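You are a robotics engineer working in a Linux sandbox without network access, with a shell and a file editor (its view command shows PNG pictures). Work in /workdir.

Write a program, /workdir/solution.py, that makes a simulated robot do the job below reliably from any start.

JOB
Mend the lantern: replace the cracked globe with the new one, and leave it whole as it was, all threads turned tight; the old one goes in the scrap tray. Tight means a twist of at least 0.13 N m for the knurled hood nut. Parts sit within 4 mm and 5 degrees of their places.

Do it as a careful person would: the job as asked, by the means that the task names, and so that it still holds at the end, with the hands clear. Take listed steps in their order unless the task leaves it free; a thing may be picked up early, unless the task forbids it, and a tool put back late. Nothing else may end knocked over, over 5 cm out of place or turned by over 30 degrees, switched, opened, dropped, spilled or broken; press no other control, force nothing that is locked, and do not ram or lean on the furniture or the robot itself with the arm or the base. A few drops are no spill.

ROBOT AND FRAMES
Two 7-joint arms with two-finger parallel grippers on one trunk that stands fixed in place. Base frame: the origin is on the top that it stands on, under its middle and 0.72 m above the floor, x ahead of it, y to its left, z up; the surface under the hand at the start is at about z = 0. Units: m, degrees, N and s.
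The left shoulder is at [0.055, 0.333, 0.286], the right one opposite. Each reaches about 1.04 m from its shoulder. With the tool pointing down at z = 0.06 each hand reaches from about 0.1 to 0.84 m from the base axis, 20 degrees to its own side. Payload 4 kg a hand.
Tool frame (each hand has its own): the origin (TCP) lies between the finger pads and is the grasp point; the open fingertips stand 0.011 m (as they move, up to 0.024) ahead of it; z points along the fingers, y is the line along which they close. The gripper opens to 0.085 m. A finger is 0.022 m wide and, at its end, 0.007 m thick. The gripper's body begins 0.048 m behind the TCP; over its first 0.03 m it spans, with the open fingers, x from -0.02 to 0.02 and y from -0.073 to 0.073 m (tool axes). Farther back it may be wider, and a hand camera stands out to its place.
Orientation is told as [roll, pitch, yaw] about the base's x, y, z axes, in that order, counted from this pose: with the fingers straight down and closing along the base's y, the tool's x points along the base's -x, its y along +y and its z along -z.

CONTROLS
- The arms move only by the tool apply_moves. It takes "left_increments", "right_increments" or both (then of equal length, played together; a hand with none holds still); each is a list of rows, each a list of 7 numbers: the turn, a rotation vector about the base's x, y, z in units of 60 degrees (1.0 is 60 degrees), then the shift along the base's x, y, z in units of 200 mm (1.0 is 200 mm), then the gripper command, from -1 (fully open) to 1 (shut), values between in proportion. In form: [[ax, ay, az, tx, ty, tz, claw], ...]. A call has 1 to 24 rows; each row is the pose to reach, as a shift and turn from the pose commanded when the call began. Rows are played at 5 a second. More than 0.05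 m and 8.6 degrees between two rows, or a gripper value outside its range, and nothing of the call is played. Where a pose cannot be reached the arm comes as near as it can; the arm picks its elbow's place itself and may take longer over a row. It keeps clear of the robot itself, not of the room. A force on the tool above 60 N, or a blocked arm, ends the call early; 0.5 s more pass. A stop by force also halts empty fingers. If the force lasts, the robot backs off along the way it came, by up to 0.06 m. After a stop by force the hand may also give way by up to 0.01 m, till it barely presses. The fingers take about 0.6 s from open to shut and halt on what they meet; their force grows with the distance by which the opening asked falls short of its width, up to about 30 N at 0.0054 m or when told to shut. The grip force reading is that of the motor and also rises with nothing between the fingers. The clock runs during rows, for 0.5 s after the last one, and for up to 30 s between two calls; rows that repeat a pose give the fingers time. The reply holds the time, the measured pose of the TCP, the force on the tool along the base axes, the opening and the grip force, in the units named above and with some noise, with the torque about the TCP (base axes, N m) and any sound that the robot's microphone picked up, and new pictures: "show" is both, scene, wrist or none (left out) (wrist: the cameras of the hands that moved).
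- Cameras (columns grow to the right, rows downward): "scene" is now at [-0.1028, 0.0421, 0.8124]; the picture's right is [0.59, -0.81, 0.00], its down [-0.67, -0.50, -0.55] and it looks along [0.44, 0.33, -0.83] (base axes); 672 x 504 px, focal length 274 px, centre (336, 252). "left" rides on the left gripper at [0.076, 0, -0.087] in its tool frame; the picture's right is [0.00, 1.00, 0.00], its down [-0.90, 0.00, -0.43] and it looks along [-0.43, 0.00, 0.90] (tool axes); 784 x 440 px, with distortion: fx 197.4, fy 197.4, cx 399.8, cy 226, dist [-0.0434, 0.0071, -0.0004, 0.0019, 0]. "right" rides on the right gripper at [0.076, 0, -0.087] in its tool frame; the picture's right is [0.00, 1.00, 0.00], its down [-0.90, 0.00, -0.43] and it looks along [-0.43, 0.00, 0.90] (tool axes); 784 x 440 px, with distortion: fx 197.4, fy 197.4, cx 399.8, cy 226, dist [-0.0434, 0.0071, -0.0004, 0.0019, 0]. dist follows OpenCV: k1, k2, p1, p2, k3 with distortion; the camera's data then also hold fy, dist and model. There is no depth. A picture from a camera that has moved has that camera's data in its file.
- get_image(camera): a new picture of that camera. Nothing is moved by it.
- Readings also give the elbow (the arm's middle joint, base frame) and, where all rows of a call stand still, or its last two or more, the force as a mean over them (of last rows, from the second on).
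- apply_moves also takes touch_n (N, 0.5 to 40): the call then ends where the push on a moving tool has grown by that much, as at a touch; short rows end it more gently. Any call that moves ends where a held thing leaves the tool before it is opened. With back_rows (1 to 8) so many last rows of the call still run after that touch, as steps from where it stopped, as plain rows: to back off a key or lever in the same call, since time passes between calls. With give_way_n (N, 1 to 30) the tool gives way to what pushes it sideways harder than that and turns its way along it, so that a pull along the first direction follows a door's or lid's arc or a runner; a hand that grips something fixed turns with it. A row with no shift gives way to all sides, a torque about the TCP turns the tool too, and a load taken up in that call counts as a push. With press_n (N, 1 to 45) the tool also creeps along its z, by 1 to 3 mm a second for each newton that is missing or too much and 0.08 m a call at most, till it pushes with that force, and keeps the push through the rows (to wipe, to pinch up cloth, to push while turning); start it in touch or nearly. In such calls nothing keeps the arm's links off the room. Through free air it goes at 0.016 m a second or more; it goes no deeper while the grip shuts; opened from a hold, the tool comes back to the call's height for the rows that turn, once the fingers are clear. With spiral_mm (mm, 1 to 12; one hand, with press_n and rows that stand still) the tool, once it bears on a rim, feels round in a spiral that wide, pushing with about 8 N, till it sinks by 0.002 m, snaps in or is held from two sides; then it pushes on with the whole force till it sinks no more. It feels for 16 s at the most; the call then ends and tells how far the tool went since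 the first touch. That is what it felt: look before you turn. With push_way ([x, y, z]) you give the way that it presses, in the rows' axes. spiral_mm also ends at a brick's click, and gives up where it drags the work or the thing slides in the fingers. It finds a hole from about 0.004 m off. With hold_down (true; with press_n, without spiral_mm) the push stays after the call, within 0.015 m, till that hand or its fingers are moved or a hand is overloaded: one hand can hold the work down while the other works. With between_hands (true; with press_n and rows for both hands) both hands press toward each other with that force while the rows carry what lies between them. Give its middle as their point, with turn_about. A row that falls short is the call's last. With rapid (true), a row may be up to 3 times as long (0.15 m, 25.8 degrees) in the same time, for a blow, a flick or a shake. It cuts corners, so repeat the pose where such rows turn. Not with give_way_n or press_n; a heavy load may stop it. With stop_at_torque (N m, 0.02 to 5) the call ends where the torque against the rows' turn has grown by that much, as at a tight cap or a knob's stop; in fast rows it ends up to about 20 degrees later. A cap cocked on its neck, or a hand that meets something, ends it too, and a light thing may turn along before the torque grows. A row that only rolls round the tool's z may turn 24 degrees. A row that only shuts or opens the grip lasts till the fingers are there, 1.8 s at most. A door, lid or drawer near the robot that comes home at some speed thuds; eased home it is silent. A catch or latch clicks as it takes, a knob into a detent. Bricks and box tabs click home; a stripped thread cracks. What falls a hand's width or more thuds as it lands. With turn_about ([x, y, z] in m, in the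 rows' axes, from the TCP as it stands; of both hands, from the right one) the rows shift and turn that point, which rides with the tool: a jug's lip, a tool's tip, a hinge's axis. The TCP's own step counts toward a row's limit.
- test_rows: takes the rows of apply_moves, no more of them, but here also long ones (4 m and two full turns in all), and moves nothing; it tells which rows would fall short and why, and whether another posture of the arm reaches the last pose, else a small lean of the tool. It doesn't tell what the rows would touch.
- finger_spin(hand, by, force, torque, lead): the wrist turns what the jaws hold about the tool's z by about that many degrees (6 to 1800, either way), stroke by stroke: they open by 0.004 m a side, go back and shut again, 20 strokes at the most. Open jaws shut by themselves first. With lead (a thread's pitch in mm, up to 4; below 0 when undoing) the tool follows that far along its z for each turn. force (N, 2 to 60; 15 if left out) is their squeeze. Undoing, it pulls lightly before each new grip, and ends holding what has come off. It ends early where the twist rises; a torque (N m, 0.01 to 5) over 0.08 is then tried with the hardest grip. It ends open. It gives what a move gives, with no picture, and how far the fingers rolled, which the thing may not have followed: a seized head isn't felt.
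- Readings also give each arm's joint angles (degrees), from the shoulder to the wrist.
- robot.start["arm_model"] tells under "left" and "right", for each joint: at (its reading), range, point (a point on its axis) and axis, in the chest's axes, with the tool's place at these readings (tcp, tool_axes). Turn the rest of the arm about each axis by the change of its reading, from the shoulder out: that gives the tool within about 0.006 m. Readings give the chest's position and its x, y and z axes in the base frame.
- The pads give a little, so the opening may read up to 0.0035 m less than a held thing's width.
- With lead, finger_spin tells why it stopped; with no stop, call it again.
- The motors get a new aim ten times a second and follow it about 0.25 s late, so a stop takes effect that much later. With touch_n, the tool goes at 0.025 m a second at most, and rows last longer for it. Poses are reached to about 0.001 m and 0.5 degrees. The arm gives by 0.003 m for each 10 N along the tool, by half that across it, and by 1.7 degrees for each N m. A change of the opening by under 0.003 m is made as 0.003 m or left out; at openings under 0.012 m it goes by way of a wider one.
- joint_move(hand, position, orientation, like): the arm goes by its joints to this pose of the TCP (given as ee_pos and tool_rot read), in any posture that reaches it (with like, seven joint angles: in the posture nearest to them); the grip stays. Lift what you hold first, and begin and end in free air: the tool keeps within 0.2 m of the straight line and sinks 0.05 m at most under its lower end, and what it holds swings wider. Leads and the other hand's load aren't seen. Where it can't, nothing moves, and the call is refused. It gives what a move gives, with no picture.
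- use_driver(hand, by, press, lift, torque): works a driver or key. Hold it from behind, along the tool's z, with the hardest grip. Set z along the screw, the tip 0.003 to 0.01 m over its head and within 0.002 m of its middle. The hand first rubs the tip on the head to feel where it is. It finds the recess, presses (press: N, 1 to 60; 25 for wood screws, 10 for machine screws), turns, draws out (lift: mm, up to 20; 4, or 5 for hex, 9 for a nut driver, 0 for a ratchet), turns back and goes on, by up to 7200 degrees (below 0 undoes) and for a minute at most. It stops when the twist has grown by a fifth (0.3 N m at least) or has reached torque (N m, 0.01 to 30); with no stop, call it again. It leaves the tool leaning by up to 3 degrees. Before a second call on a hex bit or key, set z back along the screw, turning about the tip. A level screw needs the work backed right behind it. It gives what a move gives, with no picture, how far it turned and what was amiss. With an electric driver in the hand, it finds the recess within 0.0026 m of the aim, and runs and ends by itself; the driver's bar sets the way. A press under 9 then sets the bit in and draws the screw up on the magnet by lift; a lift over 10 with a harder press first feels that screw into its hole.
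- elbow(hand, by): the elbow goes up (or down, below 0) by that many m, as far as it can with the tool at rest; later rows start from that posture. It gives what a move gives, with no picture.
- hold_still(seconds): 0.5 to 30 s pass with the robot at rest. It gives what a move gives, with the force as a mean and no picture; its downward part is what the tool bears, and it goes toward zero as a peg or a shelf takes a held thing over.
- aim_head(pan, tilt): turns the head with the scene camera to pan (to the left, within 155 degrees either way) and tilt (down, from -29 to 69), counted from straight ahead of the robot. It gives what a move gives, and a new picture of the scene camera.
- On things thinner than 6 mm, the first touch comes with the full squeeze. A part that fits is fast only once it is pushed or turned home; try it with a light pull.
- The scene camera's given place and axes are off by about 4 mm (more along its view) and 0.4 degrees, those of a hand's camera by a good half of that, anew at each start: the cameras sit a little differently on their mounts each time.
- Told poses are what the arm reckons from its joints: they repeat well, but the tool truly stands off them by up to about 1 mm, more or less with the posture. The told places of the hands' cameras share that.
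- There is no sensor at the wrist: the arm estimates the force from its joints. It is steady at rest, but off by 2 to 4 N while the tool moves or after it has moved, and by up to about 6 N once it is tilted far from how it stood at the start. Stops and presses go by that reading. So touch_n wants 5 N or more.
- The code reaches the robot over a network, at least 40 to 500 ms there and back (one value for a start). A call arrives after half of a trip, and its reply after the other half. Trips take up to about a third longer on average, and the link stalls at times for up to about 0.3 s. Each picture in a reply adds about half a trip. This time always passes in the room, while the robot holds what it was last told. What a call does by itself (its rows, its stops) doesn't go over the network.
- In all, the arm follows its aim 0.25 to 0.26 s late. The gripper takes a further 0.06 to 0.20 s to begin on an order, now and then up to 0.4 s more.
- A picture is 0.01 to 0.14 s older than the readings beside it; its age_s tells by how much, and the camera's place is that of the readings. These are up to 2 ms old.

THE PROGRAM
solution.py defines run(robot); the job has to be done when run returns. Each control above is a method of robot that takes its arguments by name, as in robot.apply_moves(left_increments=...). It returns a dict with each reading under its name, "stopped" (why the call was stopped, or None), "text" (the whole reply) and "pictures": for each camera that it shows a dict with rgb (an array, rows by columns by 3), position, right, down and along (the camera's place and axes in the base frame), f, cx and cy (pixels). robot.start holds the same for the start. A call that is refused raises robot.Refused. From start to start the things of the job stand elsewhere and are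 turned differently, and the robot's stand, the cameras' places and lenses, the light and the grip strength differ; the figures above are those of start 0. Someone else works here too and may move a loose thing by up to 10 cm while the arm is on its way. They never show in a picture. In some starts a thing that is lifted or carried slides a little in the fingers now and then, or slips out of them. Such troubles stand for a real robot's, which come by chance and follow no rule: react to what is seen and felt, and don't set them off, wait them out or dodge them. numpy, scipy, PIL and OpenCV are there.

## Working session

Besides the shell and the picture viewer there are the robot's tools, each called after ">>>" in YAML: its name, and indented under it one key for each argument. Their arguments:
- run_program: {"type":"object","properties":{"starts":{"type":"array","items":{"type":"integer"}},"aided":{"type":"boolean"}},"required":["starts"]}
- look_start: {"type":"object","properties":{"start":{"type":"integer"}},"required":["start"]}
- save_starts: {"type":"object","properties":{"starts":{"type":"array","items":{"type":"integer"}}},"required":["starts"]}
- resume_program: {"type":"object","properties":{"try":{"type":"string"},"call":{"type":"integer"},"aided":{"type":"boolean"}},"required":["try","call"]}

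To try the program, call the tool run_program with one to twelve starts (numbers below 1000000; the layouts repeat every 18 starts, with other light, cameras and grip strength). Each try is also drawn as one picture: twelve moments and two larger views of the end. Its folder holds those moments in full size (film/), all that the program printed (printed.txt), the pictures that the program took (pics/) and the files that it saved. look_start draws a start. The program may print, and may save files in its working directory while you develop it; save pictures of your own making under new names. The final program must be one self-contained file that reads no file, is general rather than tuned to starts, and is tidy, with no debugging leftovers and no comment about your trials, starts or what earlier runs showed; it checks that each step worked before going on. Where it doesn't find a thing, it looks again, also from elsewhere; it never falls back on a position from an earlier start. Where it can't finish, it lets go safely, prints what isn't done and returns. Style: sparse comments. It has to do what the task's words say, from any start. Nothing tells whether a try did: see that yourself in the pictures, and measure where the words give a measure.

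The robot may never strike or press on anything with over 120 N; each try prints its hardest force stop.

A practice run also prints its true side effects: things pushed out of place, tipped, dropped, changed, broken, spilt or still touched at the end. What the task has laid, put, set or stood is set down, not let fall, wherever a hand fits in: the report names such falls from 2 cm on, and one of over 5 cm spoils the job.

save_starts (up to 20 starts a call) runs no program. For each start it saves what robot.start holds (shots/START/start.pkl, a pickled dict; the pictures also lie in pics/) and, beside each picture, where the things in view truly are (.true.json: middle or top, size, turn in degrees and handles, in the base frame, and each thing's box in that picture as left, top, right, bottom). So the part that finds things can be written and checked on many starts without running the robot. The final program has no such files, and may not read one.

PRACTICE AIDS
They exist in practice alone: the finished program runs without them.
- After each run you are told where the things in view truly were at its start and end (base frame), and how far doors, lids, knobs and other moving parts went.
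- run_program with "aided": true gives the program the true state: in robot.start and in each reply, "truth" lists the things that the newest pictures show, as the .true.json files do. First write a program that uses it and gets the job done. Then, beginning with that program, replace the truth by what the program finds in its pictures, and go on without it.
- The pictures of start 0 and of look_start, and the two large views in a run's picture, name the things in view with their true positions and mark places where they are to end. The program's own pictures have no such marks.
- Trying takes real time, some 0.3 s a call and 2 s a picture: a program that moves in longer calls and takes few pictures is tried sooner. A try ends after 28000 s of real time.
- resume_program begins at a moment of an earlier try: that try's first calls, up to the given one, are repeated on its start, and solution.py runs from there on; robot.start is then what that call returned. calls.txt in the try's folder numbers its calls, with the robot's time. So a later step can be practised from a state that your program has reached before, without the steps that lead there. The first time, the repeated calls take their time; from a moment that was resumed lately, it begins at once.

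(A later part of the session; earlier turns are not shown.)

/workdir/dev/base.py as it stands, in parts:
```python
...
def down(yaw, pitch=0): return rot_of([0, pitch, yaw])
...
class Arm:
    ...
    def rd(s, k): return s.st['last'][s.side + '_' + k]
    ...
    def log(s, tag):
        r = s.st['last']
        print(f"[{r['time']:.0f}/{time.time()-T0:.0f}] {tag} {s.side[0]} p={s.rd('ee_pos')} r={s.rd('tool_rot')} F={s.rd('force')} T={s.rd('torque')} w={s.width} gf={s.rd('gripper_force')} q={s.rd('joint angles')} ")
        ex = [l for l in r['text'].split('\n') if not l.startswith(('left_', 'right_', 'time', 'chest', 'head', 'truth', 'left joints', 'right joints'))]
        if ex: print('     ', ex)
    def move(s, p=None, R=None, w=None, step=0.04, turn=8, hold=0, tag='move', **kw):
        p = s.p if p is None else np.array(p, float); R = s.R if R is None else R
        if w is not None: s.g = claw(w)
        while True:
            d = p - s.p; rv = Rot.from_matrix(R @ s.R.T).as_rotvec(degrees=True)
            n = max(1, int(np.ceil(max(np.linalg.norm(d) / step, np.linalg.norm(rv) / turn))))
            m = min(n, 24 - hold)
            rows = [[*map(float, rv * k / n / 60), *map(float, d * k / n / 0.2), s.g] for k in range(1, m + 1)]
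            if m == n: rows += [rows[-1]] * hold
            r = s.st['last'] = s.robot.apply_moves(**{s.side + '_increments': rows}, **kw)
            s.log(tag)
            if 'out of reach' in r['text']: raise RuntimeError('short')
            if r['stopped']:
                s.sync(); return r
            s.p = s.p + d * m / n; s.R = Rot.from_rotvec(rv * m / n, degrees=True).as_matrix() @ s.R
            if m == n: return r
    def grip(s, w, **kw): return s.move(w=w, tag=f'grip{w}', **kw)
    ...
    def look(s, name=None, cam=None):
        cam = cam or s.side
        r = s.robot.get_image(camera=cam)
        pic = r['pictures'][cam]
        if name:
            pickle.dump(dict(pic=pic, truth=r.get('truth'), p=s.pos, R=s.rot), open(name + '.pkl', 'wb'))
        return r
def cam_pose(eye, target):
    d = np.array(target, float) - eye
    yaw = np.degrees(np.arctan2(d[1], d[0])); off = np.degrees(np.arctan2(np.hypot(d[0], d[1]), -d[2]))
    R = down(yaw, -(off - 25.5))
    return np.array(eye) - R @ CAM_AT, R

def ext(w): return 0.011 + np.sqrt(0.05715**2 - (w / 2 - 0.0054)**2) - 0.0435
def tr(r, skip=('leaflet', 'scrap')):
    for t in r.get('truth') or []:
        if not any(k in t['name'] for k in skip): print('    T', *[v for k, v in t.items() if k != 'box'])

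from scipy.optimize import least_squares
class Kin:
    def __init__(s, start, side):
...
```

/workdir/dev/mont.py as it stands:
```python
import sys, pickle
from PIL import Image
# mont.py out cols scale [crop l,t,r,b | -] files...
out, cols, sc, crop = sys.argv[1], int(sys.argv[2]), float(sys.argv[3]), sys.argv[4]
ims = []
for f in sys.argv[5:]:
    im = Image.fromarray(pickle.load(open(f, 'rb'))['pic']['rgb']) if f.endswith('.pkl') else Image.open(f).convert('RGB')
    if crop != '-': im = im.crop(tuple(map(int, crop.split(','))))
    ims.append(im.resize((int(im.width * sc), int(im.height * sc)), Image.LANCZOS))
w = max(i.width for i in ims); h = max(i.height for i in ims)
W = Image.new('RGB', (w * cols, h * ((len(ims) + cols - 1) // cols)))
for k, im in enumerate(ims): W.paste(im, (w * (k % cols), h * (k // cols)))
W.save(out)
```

View /workdir/pics/a.png

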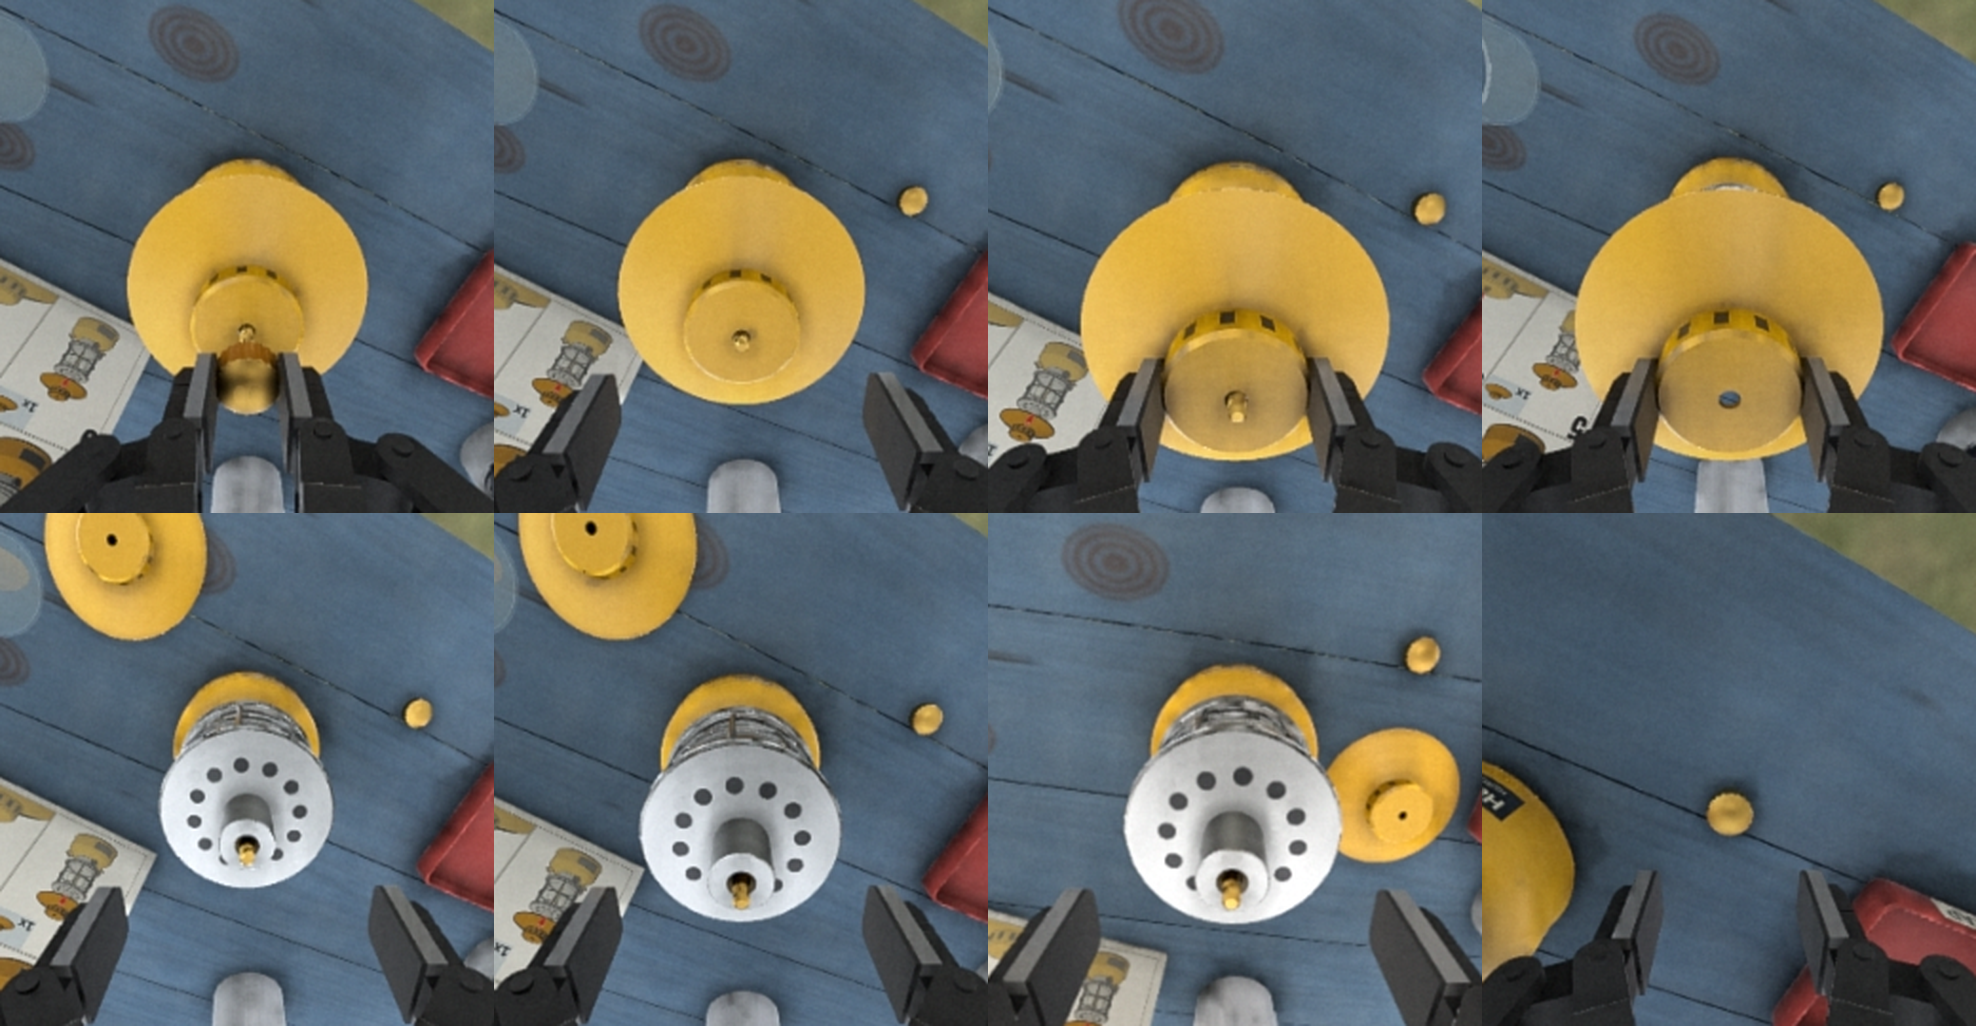

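View /workdir/pics/b.png

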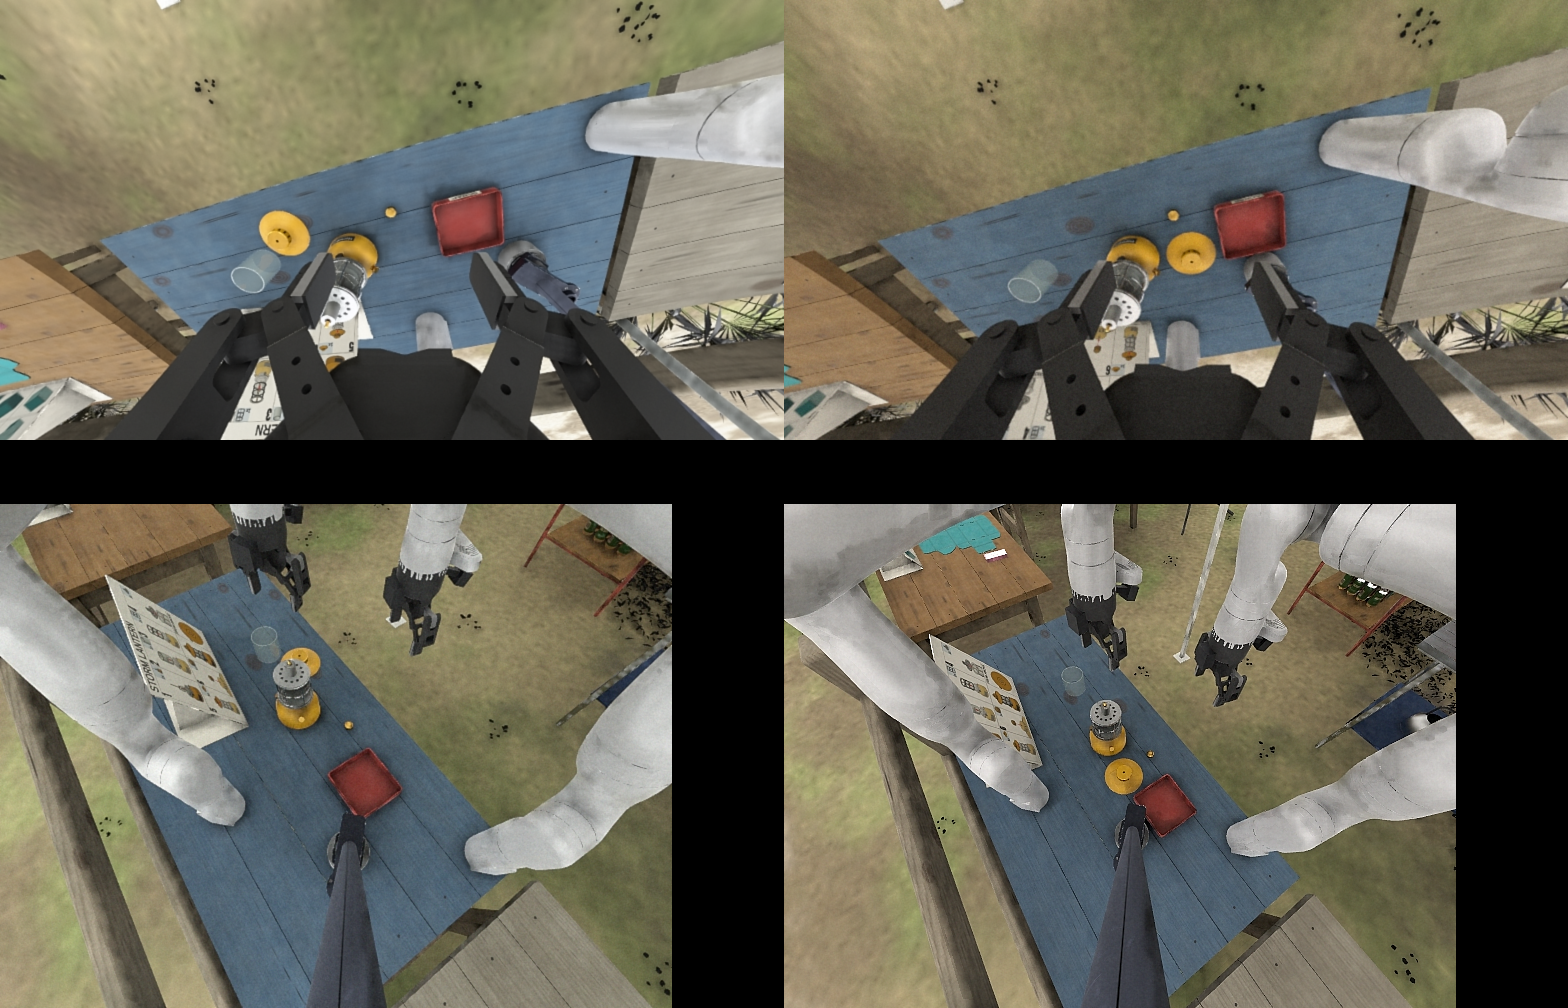

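```bash
cd /workdir; python3 - <<'EOF'
s=open('dev/base.py').read()
a=s.index("        print(f\"[{r['time']"); b=s.index("    def move(")
s=s[:a]+'''        print(f"[{r['time']:.0f}] {tag} {s.side[0]} p={s.rd('ee_pos')} r={s.rd('tool_rot')} F={s.rd('force')} w={s.width} gf={s.rd('gripper_force')} q={[round(x) for x in s.rd('joint angles')]}".replace(', ', ','))
        ex = [l[:170].replace('the force on the tool changed by as much as was asked', 'TOUCH').split('; the commanded')[0] for l in r['text'].split('\\n') if not l.startswith(('left_', 'right_', 'time', 'chest', 'head', 'truth', 'left joints', 'right joints'))]
        if ex: print('     ', ex)
'''+s[b:]
s=s.replace("            s.log(tag)\n","            if tag != 'move' or kw or r['stopped'] or 'reach' in r['text']: s.log(tag)\n")
s=s[:s.index("def tr(r")]+'''def tr(r, *names):
    for t in r.get('truth') or []:
        if t['name'] in names: print('    T', t['name'], t['centre'], t['yaw'], t['tilt'], t['foot_top_z'])
'''+s[s.index("\nfrom scipy.optimize"):]
open('dev/base.py','w').write(s)
EOF
cat > dev/e5.py <<'EOF'
def run(robot):
    st = dict(last=robot.hold_still(seconds=0.5))
    print('arm_model' in robot.start)
    L = Arm(robot, 'left', st); Rr = Arm(robot, 'right', st)
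    C = np.array([0.3826, 0.212]); ex = np.array([.7071, .7071]); ey = np.array([-.7071, .7071])
    loc = lambda a, b: C + a * ex + b * ey
    Y = 160
    L.move([*C, 0.26], down(Y), w=0.045); L.move([*C, 0.214], step=0.02); L.grip(0); L.look('b0')
    L.move([*C, 0.275], step=0.01); tr(L.look('b1'), 'heat baffle')
    P = loc(-0.14, 0.03)
    L.move([*P, 0.275]); L.move([*P, 0.06]); L.move([*P, 0.03], touch_n=6, step=0.002); L.grip(0.05)
    L.move([*P, 0.1]); tr(L.look('b2'), 'heat baffle'); L.move([*P, 0.275]); L.move([*C, 0.265], w=0.085); L.look('g0')
    L.move([*C, 0.20]); L.look('g1'); L.move([*C, 0.4])
    u = np.array([-0.3, -0.954])
    for k, (eye, tz) in enumerate((([*(C + 0.15 * u), 0.23], 0.17), ([*(C + 0.17 * u), 0.165], 0.14))):
        p, R = cam_pose(eye, [*C, tz]); print(p)
        Rr.move(p + [0, 0, 0.1], R); Rr.move(p); Rr.look(f'gs{k}'); Rr.move(p + [0, 0, 0.1])
    Rr.move([0.38, -0.2, 0.35], down(120))
    L.move([*C, 0.26], w=0.05); L.move([*C, 0.184], step=0.01); L.look('g2')
    for w in (0.054, 0.058, 0.062, 0.066, 0.07):
        L.grip(w)
    L.look('g3')
    L.move([*C, 0.20], step=0.004); tr(L.look('g4'), 'globe guard', 'cracked globe', 'storm lantern'); L.log('up')
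EOF
cat dev/base.py dev/e5.py > solution.py
```

```text
(no output)
```

>>> resume_program:
  try: "006_start4"
  call: 62
  aided: true

```text
start 4: the program ran to its end; ended at 282 s after 39 calls; force stops 0; side effects: none; picture: runs/007_start4/film.png
truly, at the start (base frame, m): globe middle [0.581, 0.36, 0.039], turned 144.0 degrees; globe guard middle [0.382, 0.212, 0.132], turned 45.0 degrees; lantern hood middle [0.382, 0.212, 0.195], turned 45.0 degrees; knurled hood nut middle [0.382, 0.212, 0.221], turned 45.0 degrees; cracked globe middle [0.382, 0.212, 0.129], turned 45.0 degrees; scrap top [0.184, -0.014, 0.004], turned 45.0 degrees; storm lantern middle [0.38, 0.21, 0.11], turned 45.0 degrees; lantern leaflet middle [0.407, 0.552, 0.133], turned 39.0 degrees; scrap tray middle [0.184, -0.014, 0.015], turned 45.0 degrees
truly, at the end (base frame, m): globe middle [0.581, 0.36, 0.039], turned 144.0 degrees; globe guard middle [0.382, 0.212, 0.132], turned 48.0 degrees; heat baffle middle [0.263, 0.134, 0.018], turned 46.0 degrees; lantern hood middle [0.56, 0.248, 0.018], turned 46.0 degrees; knurled hood nut middle [0.355, 0.056, 0.008], turned -97.0 degrees; cracked globe middle [0.383, 0.212, 0.129], turned 45.0 degrees; scrap top [0.184, -0.014, 0.004], turned 45.0 degrees; storm lantern middle [0.38, 0.21, 0.11], turned 45.0 degrees; lantern leaflet middle [0.407, 0.552, 0.133], turned 39.0 degrees; scrap tray middle [0.184, -0.014, 0.015], turned 45.0 degrees
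True
[221] grip0 l p=[0.3822,0.2122,0.2145] r=[-0.1,0.1,160.1] F=[-1.7,-1.0,2.0] w=0.0239 gf=37.2 q=[18,11,-2,112,1,56,-1]
    T heat baffle [0.383, 0.212, 0.251] 46.0 0 [0.233, 0.269]
[234] move l p=[0.2623,0.134,0.0417] r=[-0.1,0.1,160.1] F=[0.6,-1.7,2.1] w=0.0239 gf=37.2 q=[40,29,-5,136,10,15,-35]
      ['stopped in row 12 (left hand): TOUCH']
[236] grip0.05 l p=[0.2623,0.134,0.0417] r=[-0.1,0.1,160.1] F=[0.5,-1.6,2.8] w=0.0504 gf=0.0 q=[40,29,-5,136,10,15,-35]
    T heat baffle [0.263, 0.134, 0.018] 46.0 0 [0.0, 0.036]
[0.372054   0.17846374 0.21760204]
[0.36597527 0.15913337 0.1796263 ]
[272] grip0.054 l p=[0.3827,0.2116,0.1875] r=[-0.1,0.3,160.1] F=[-0.3,0.1,0.8] w=0.054 gf=0.1 q=[18,14,-2,116,1,51,-1]
[274] grip0.058 l p=[0.3828,0.2116,0.1873] r=[-0.1,0.3,160.1] F=[-0.3,0.0,0.8] w=0.0589 gf=0.0 q=[18,14,-2,116,1,51,-1]
[275] grip0.062 l p=[0.3827,0.2119,0.1872] r=[-0.1,0.3,160.1] F=[-0.3,-0.1,0.8] w=0.0632 gf=0.2 q=[18,14,-2,116,1,51,-1]
[277] grip0.066 l p=[0.3829,0.2117,0.1876] r=[-0.1,0.3,160.1] F=[-0.6,-0.3,0.5] w=0.0671 gf=0.0 q=[18,14,-2,116,1,51,-1]
[279] grip0.07 l p=[0.383,0.2116,0.1881] r=[0.0,0.3,160.1] F=[-1.1,-0.5,3.9] w=0.0677 gf=0.0 q=[18,14,-2,115,1,51,-1]
    T globe guard [0.382, 0.212, 0.132] 48.0 0 [0.09, 0.173]
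    T cracked globe [0.383, 0.212, 0.129] 45.0 0 [0.09, 0.168]
    T storm lantern [0.38, 0.21, 0.11] 45.0 0 [0.0, 0.221]
[281] up l p=[0.3825,0.2117,0.1998] r=[-0.4,0.1,160.1] F=[-0.5,-1.1,0.9] w=0.0707 gf=0.1 q=[18,12,-2,114,1,53,-2]
```

```bash
cd /workdir; A=runs/007_start4; python3 dev/mont.py pics/a.png 4 1.9 270,60,530,330 $A/b0.pkl $A/b1.pkl $A/g0.pkl $A/g1.pkl $A/g2.pkl $A/g3.pkl $A/g4.pkl $A/b2.pkl;  python3 dev/mont.py pics/b.png 2 3.3 280,60,520,320 $A/gs0.pkl $A/gs1.pkl;  python3 -c "
from PIL import Image
Image.open('pics/b.png').rotate(180).save('pics/b.png')"
```

```text
(no output)
```

View /workdir/pics/a.png

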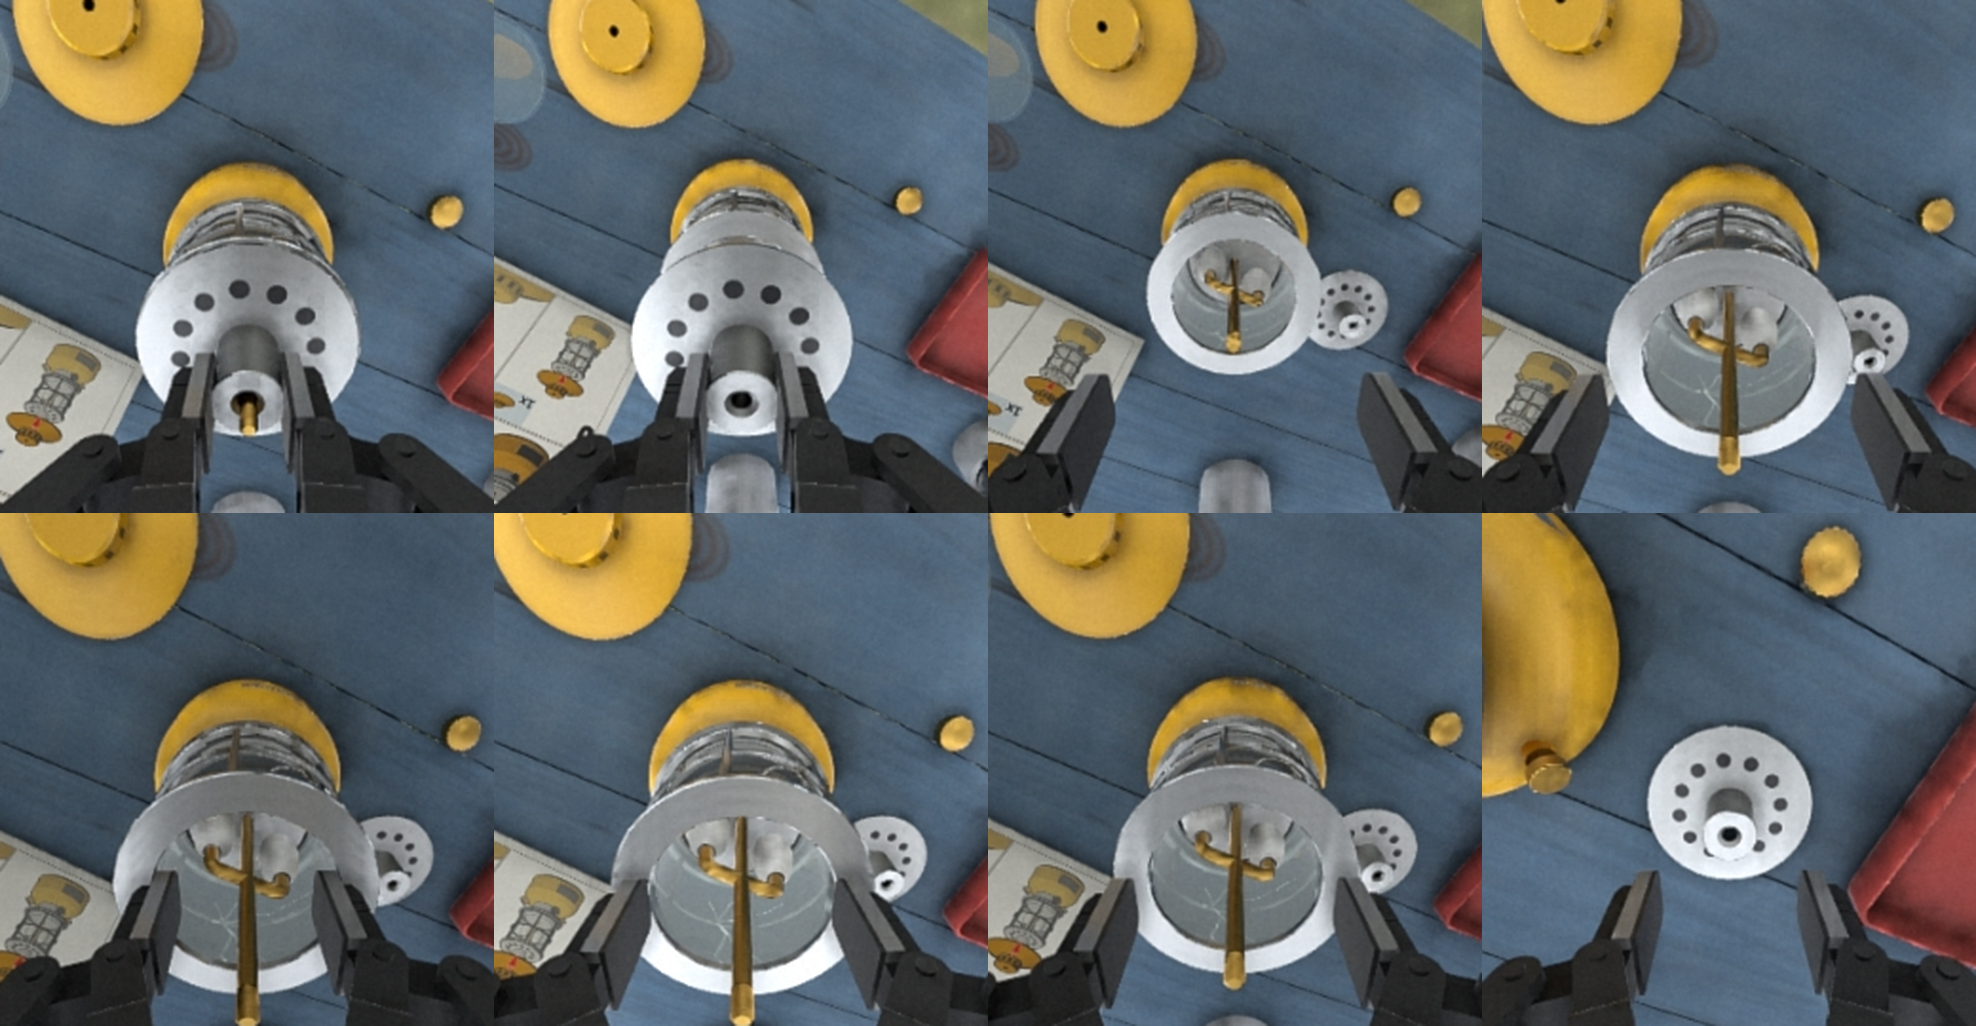

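View /workdir/pics/b.png

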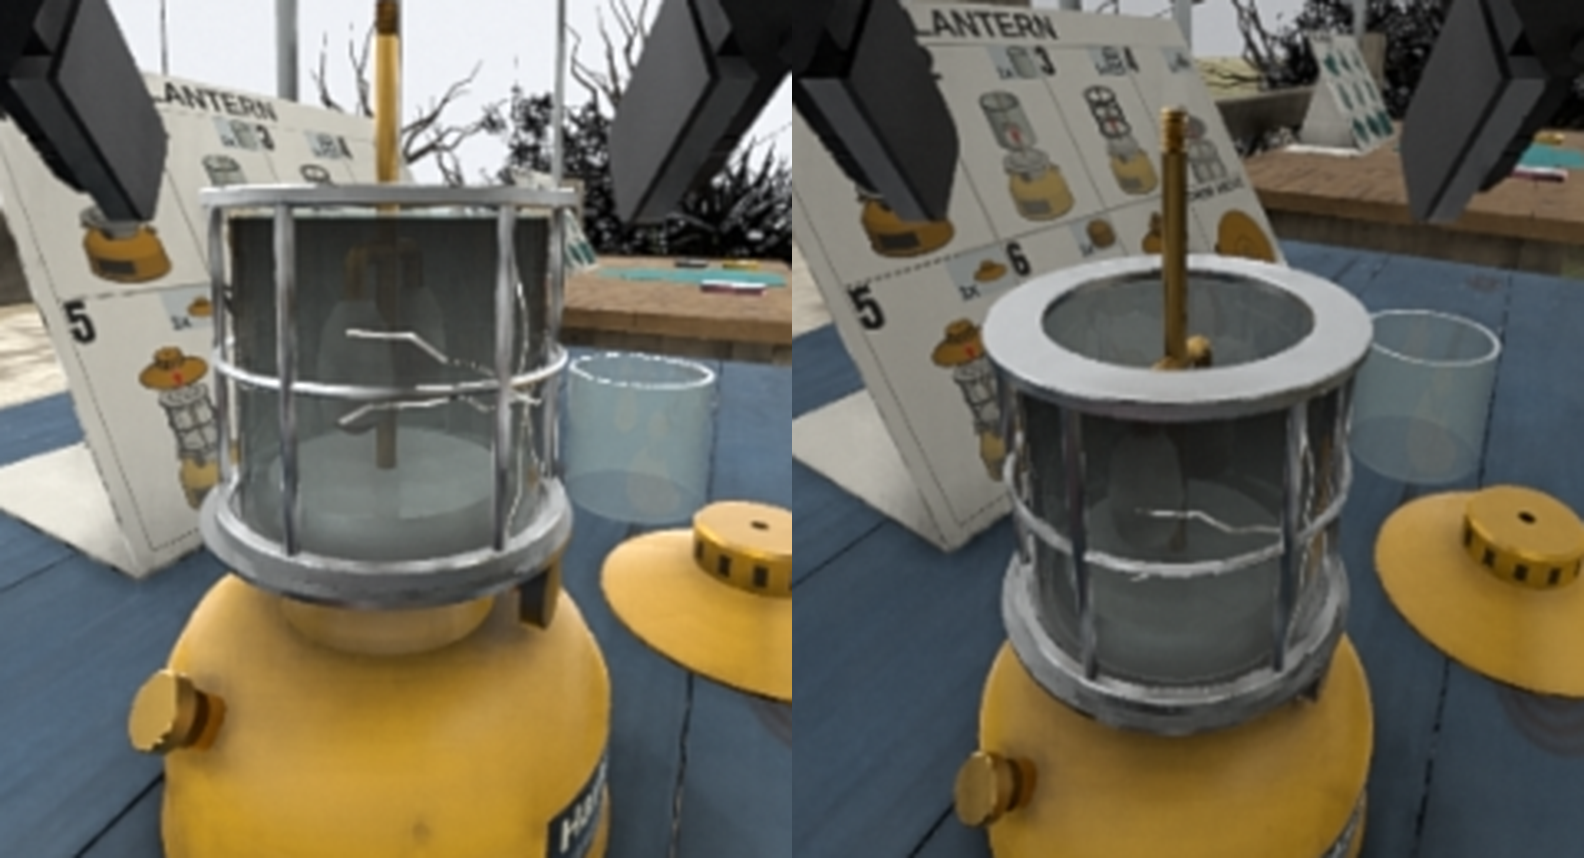

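```bash
cd /workdir
cat > dev/geo.py <<'EOF'
import numpy as np, cv2, pickle
def load(f): return pickle.load(open(f,'rb'))
def proj(pic, P):
    d = np.asarray(P, float) - pic['position']
    z = d @ pic['along']; x = d @ pic['right'] / z; y = d @ pic['down'] / z
    if 'dist' in pic:
        k1, k2, p1, p2, k3 = pic['dist']; r2 = x*x + y*y; k = 1 + r2*(k1 + r2*(k2 + r2*k3))
        x, y = x*k + 2*p1*x*y + p2*(r2 + 2*x*x), y*k + p1*(r2 + 2*y*y) + 2*p2*x*y
    return np.stack([pic['cx'] + pic['f']*x, pic['cy'] + pic.get('fy', pic['f'])*y], -1)
def ortho(pic, c, z, half=0.07, res=0.0002):
    g = np.arange(-half, half, res); X, Y = np.meshgrid(c[0] + g, c[1] - g)
    uv = proj(pic, np.stack([X, Y, np.full_like(X, z)], -1)).astype(np.float32)
    return cv2.remap(pic['rgb'], uv[..., 0], uv[..., 1], cv2.INTER_CUBIC)
EOF
python3 - <<'EOF'
import sys; sys.path.insert(0,'dev')
from geo import *
from PIL import Image
A='runs/007_start4/'
for n in 'b0 b1 g0 g1 g2 g3 g4'.split(): print(n, load(A+n+'.pkl')['p'])
C=np.array([0.3826,0.212]); ims=[]
for n,z in (('g1',0.173),('g2',0.173)):
    im=ortho(load(A+n+'.pkl')['pic'],C,z).copy()
    for r in (0.034,0.047): cv2.circle(im,(350,350),int(r/0.0002),(255,0,0),1)
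    ims.append(im)
pic=load(A+'gs0.pkl')['pic']; u=np.array([pic['right'][0],pic['right'][1],0]);u/=np.linalg.norm(u)
g=np.arange(-0.07,0.07,0.0002); X,Z=np.meshgrid(g,0.14-g)
uv=proj(pic,np.r_[C,0]+X[...,None]*u+Z[...,None]*np.array([0,0,1])).astype(np.float32)
im=cv2.remap(pic['rgb'],uv[...,0],uv[...,1],cv2.INTER_CUBIC)
for z in np.arange(0.08,0.21,0.01): cv2.line(im,(0,int(350-(z-0.14)/0.0002)),(60,int(350-(z-0.14)/0.0002)),(255,0,0)); cv2.putText(im,f'{z:.2f}',(62,int(354-(z-0.14)/0.0002)),0,0.4,(255,0,0))
for x in np.arange(-0.06,0.061,0.01): cv2.line(im,(int(350+x/0.0002),0),(int(350+x/0.0002),30),(255,0,0))
ims.append(im)
Image.fromarray(np.hstack(ims)).save('pics/a.png')
EOF
cat runs/007_start4/calls.txt | tail -42 | awk '{printf "%s:%s:%s ", $1,$2,substr($4,1,5)}'
```

```text
b0 [0.3822 0.2122 0.2145]
b1 [0.3826 0.2118 0.2754]
g0 [0.382  0.2111 0.2648]
g1 [0.3823 0.2118 0.2001]
g2 [0.3829 0.2115 0.1878]
g3 [0.383  0.2116 0.1881]
g4 [0.3825 0.2117 0.1998]
60:212.9:joint 61:213.5:get_i 62:214.3:get_i 63:215.9:hold_ 64:217.8:apply 65:219.5:apply 66:221.1:apply 67:221.5:get_i 68:224.9:apply 69:225.4:get_i 70:227.3:apply 71:230.3:apply 72:233.8:apply 73:235.5:apply 74:237.2:apply 75:237.7:get_i 76:240.1:apply 77:242.6:apply 78:243.1:get_i 79:245.5:apply 80:245.9:get_i 81:248.1:apply 82:250.8:apply 83:252.4:apply 84:252.9:get_i 85:254.8:apply 86:257.4:apply 87:259.0:apply 88:259.5:get_i 89:261.4:apply 90:265.6:apply 91:267.4:apply 92:270.0:apply 93:270.4:get_i 94:272.4:apply 95:273.8:apply 96:275.1:apply 97:276.9:apply 98:278.6:apply 99:279.1:get_i 100:281.3:apply 101:281.8:get_i 
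```

View /workdir/pics/a.png

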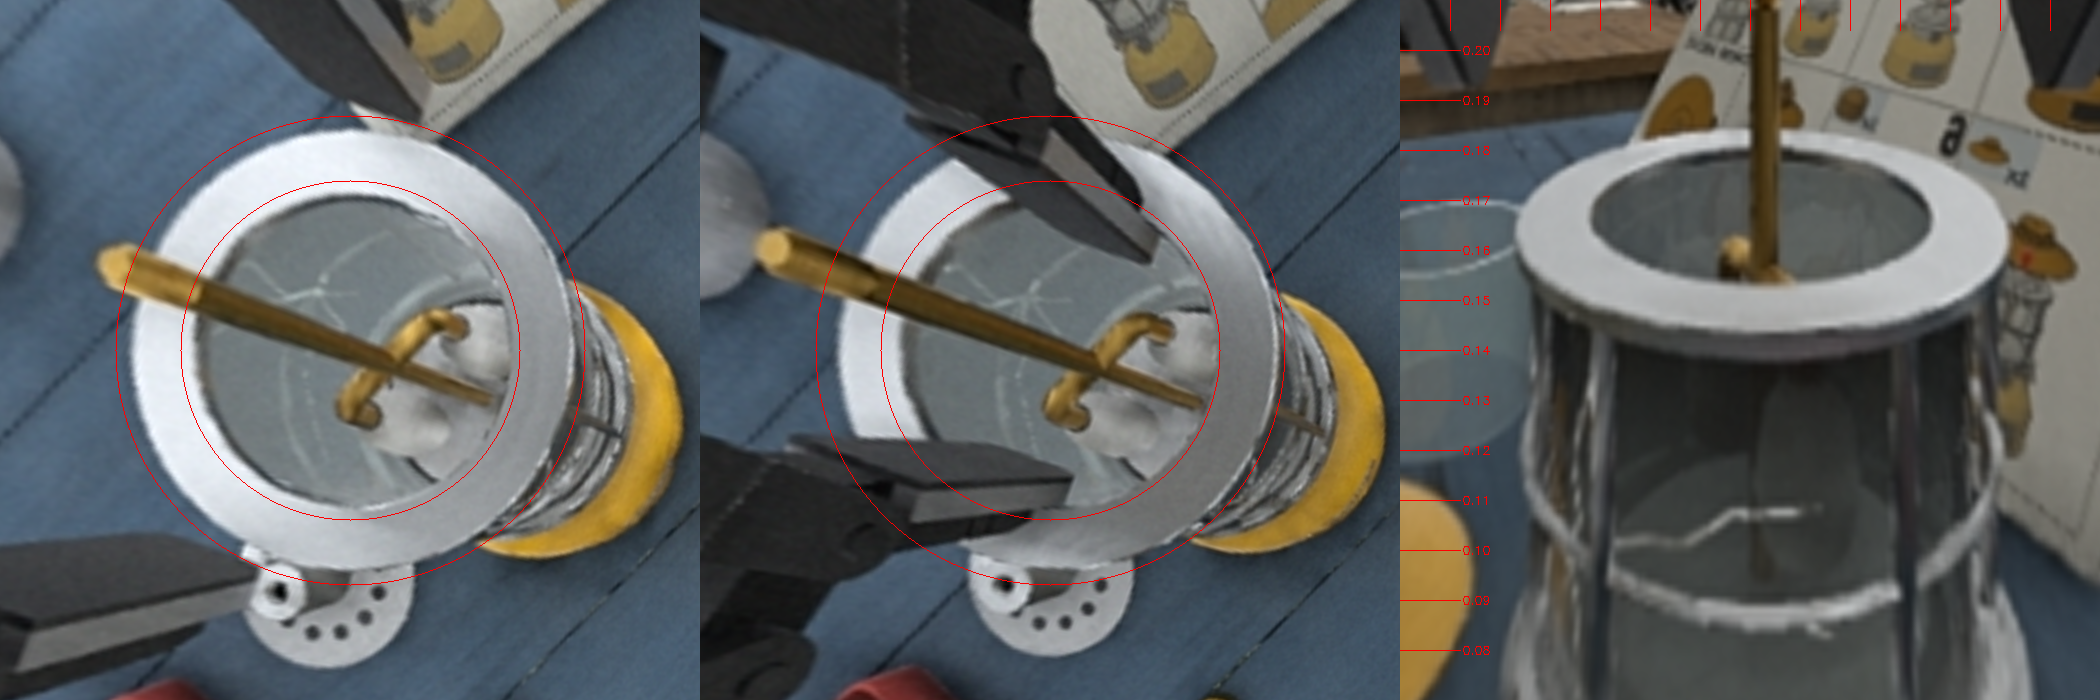

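```bash
cd /workdir; cat > dev/e6.py <<'EOF'
def run(robot):
    st = dict(last=robot.hold_still(seconds=0.5))
    L = Arm(robot, 'left', st); Rr = Arm(robot, 'right', st)
    C = np.array([0.3826, 0.212]); ex = np.array([.7071, .7071]); ey = np.array([-.7071, .7071])
    loc = lambda a, b: C + a * ex + b * ey
    Y = 160; G = ('globe guard', 'cracked globe', 'storm lantern')
    L.move([*C, 0.26], down(Y), w=0.038); L.move([*C, 0.2], step=0.02); L.log('a')
    L.move([*C, 0.168], step=0.002, touch_n=7); tr(L.look('g2'), *G)
    L.move(L.p + [0, 0, 0.002]); L.log('b')
    for w in (0.05, 0.06, 0.07, 0.085):
        L.grip(w)
    tr(L.look('g3'), *G)
    L.move([*C, 0.20], step=0.004); tr(L.look('g4'), *G); L.log('up')
    L.move([*C, 0.33], step=0.01); tr(L.look('g5'), *G); L.log('up')
    P = loc(-0.02, 0.15)
    L.move([*P, 0.33]); L.move([*P, 0.11]); tr(L.look('g6'), *G); L.move([*P, 0.08], step=0.002, touch_n=6); L.grip(0.038)
    L.move([*P, 0.16]); tr(L.look('g7'), *G); L.move([*P, 0.3]); L.move([*C, 0.265]); L.look('o0')
    L.move([*C, 0.2], step=0.02); L.look('o1')
    L.move([*C, 0.168], step=0.002, touch_n=7); L.move(L.p + [0, 0, 0.002]); L.grip(0.06); L.grip(0.085); tr(L.look('o2'), *G)
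    L.move([*C, 0.20], step=0.004); tr(L.look('o3'), *G); L.log('up')
    L.move([*C, 0.33], step=0.01); tr(L.look('o4'), *G); L.log('up')
EOF
cat dev/base.py dev/e6.py > solution.py
```

```text
(no output)
```

>>> resume_program:
  try: "007_start4"
  call: 90
  aided: true

```text
start 4: the program crashed; ended at 301 s after 19 calls; force stops 0; side effects: none; picture: runs/008_start4/film.png
truly, at the start (base frame, m): globe middle [0.581, 0.36, 0.039], turned 144.0 degrees; globe guard middle [0.382, 0.212, 0.132], turned 45.0 degrees; lantern hood middle [0.382, 0.212, 0.195], turned 45.0 degrees; knurled hood nut middle [0.382, 0.212, 0.221], turned 45.0 degrees; cracked globe middle [0.382, 0.212, 0.129], turned 45.0 degrees; scrap top [0.184, -0.014, 0.004], turned 45.0 degrees; storm lantern middle [0.38, 0.21, 0.11], turned 45.0 degrees; lantern leaflet middle [0.407, 0.552, 0.133], turned 39.0 degrees; scrap tray middle [0.184, -0.014, 0.015], turned 45.0 degrees
truly, at the end (base frame, m): globe middle [0.581, 0.36, 0.039], turned 144.0 degrees; globe guard middle [0.381, 0.21, 0.132], turned 49.0 degrees; heat baffle middle [0.263, 0.134, 0.018], turned 46.0 degrees; lantern hood middle [0.56, 0.248, 0.018], turned 46.0 degrees; knurled hood nut middle [0.355, 0.056, 0.008], turned -97.0 degrees; cracked globe middle [0.381, 0.211, 0.129], turned 45.0 degrees; scrap top [0.184, -0.014, 0.004], turned 45.0 degrees; storm lantern middle [0.38, 0.21, 0.11], turned 45.0 degrees; lantern leaflet middle [0.407, 0.552, 0.133], turned 39.0 degrees; scrap tray middle [0.184, -0.014, 0.015], turned 45.0 degrees
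r=[-0.1,-0.1,160.1] F=[-0.7,-0.8,1.5] w=0.0383 gf=0.0 q=[18,15,-2,116,1,49,-1]
[278] grip0.05 l p=[0.383,0.2121,0.174] r=[0.0,-0.2,160.2] F=[-0.8,-1.2,1.7] w=0.0491 gf=0.1 q=[18,15,-2,116,1,49,-1]
[280] grip0.06 l p=[0.3832,0.2123,0.1746] r=[-0.2,-0.1,160.3] F=[-0.8,-0.3,3.8] w=0.0583 gf=0.1 q=[18,15,-2,116,1,49,-1]
[282] grip0.07 l p=[0.3835,0.213,0.176] r=[-0.4,-0.1,160.3] F=[-0.5,1.1,4.8] w=0.0707 gf=0.1 q=[18,15,-2,116,1,49,-2]
[284] grip0.085 l p=[0.3827,0.2121,0.1766] r=[-0.5,0.0,160.3] F=[-1.3,0.4,7.5] w=0.0871 gf=0.1 q=[18,15,-2,116,1,49,-2]
    T globe guard [0.381, 0.209, 0.131] 49.0 0 [0.09, 0.173]
    T cracked globe [0.381, 0.211, 0.129] 45.0 0 [0.09, 0.168]
    T storm lantern [0.38, 0.21, 0.11] 45.0 0 [0.0, 0.221]
    T globe guard [0.381, 0.21, 0.132] 49.0 0 [0.09, 0.173]
    T cracked globe [0.381, 0.211, 0.129] 45.0 0 [0.09, 0.168]
    T storm lantern [0.38, 0.21, 0.11] 45.0 0 [0.0, 0.221]
[287] up l p=[0.3827,0.212,0.1998] r=[-0.4,0.0,160.3] F=[-0.6,-1.8,-0.7] w=0.0851 gf=0.1 q=[18,13,-2,114,1,54,-1]
    T globe guard [0.381, 0.21, 0.132] 49.0 0 [0.09, 0.173]
    T cracked globe [0.381, 0.211, 0.129] 45.0 0 [0.09, 0.168]
    T storm lantern [0.38, 0.21, 0.11] 45.0 0 [0.0, 0.221]
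[291] up l p=[0.3823,0.2121,0.3297] r=[-0.4,0.0,160.3] F=[-0.1,0.3,0.1] w=0.0851 gf=0.1 q=[18,5,-3,97,1,78,-1]
    T globe guard [0.381, 0.21, 0.132] 49.0 0 [0.09, 0.173]
    T cracked globe [0.381, 0.211, 0.129] 45.0 0 [0.09, 0.168]
    T storm lantern [0.38, 0.21, 0.11] 45.0 0 [0.0, 0.221]
[301] move l p=[0.2641,0.3033,0.0829] r=[0.0,-0.3,159.9] F=[-0.8,-0.5,3.1] w=0.0851 gf=0.0 q=[-46,50,-86,145,66,56,-70]
      ['left hand out of reach, approached as far as the arm can: row 15 (row 15: joint 4 at its end (1 is at the shoulder); short by 0.004 m and 0.0 degrees)']
Traceback (most recent call last):
  File "solution.py", line 101, in run
    L.move([*P, 0.33]); L.move([*P, 0.11]); tr(L.look('g6'), *G); L.move([*P, 0.08], step=0.002, touch_n=6); L.grip(0.038)
                                                                  ~~~~~~^^^^^^^^^^^^^^^^^^^^^^^^^^^^^^^^^^^
  File "solution.py", line 37, in move
    if 'out of reach' in r['text']: raise RuntimeError('short')
                                    ^^^^^^^^^^^^^^^^^^^^^^^^^^^
RuntimeError: short
```

```bash
cd /workdir; A=runs/008_start4; head -30 $A/printed.txt; python3 dev/mont.py pics/a.png 5 1.5 270,80,530,350 $A/g2.pkl $A/g3.pkl $A/g4.pkl $A/g5.pkl $A/g7.pkl $A/o0.pkl $A/o1.pkl $A/o2.pkl $A/o3.pkl $A/o4.pkl
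```

```text
[270] a l p=[0.3829,0.2123,0.2] r=[-0.1,-0.2,160.1] F=[-0.9,-2.2,0.1] w=0.0383 gf=0.1 q=[18,13,-2,114,1,54,-1]
[275] move l p=[0.3827,0.2124,0.1725] r=[-0.1,-0.1,160.1] F=[-0.8,-1.1,4.0] w=0.0383 gf=0.2 q=[18,15,-2,117,1,48,-1]
      ['stopped in row 16 (left hand): TOUCH']
    T globe guard [0.383, 0.213, 0.132] 45.0 0 [0.09, 0.173]
    T cracked globe [0.383, 0.212, 0.129] 45.0 0 [0.09, 0.168]
    T storm lantern [0.38, 0.21, 0.11] 45.0 0 [0.0, 0.221]
[277] b l p=[0.3832,0.2122,0.1744] r=[-0.1,-0.1,160.1] F=[-0.7,-0.8,1.5] w=0.0383 gf=0.0 q=[18,15,-2,116,1,49,-1]
[278] grip0.05 l p=[0.383,0.2121,0.174] r=[0.0,-0.2,160.2] F=[-0.8,-1.2,1.7] w=0.0491 gf=0.1 q=[18,15,-2,116,1,49,-1]
[280] grip0.06 l p=[0.3832,0.2123,0.1746] r=[-0.2,-0.1,160.3] F=[-0.8,-0.3,3.8] w=0.0583 gf=0.1 q=[18,15,-2,116,1,49,-1]
[282] grip0.07 l p=[0.3835,0.213,0.176] r=[-0.4,-0.1,160.3] F=[-0.5,1.1,4.8] w=0.0707 gf=0.1 q=[18,15,-2,116,1,49,-2]
[284] grip0.085 l p=[0.3827,0.2121,0.1766] r=[-0.5,0.0,160.3] F=[-1.3,0.4,7.5] w=0.0871 gf=0.1 q=[18,15,-2,116,1,49,-2]
    T globe guard [0.381, 0.209, 0.131] 49.0 0 [0.09, 0.173]
    T cracked globe [0.381, 0.211, 0.129] 45.0 0 [0.09, 0.168]
    T storm lantern [0.38, 0.21, 0.11] 45.0 0 [0.0, 0.221]
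    T globe guard [0.381, 0.21, 0.132] 49.0 0 [0.09, 0.173]
    T cracked globe [0.381, 0.211, 0.129] 45.0 0 [0.09, 0.168]
    T storm lantern [0.38, 0.21, 0.11] 45.0 0 [0.0, 0.221]
[287] up l p=[0.3827,0.212,0.1998] r=[-0.4,0.0,160.3] F=[-0.6,-1.8,-0.7] w=0.0851 gf=0.1 q=[18,13,-2,114,1,54,-1]
    T globe guard [0.381, 0.21, 0.132] 49.0 0 [0.09, 0.173]
    T cracked globe [0.381, 0.211, 0.129] 45.0 0 [0.09, 0.168]
    T storm lantern [0.38, 0.21, 0.11] 45.0 0 [0.0, 0.221]
[291] up l p=[0.3823,0.2121,0.3297] r=[-0.4,0.0,160.3] F=[-0.1,0.3,0.1] w=0.0851 gf=0.1 q=[18,5,-3,97,1,78,-1]
    T globe guard [0.381, 0.21, 0.132] 49.0 0 [0.09, 0.173]
    T cracked globe [0.381, 0.211, 0.129] 45.0 0 [0.09, 0.168]
    T storm lantern [0.38, 0.21, 0.11] 45.0 0 [0.0, 0.221]
[301] move l p=[0.2641,0.3033,0.0829] r=[0.0,-0.3,159.9] F=[-0.8,-0.5,3.1] w=0.0851 gf=0.0 q=[-46,50,-86,145,66,56,-70]
      ['left hand out of reach, approached as far as the arm can: row 15 (row 15: joint 4 at its end (1 is at the shoulder); short by 0.004 m and 0.0 degrees)']
Traceback (most recent call last):
  File "/workdir/dev/mont.py", line 7, in <module>
    im = Image.fromarray(pickle.load(open(f, 'rb'))['pic']['rgb']) if f.endswith('.pkl') else Image.open(f).convert('RGB')
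                                     ~~~~^^^^^^^^^
FileNotFoundError: [Errno 2] No such file or directory: 'runs/008_start4/g7.pkl'
```

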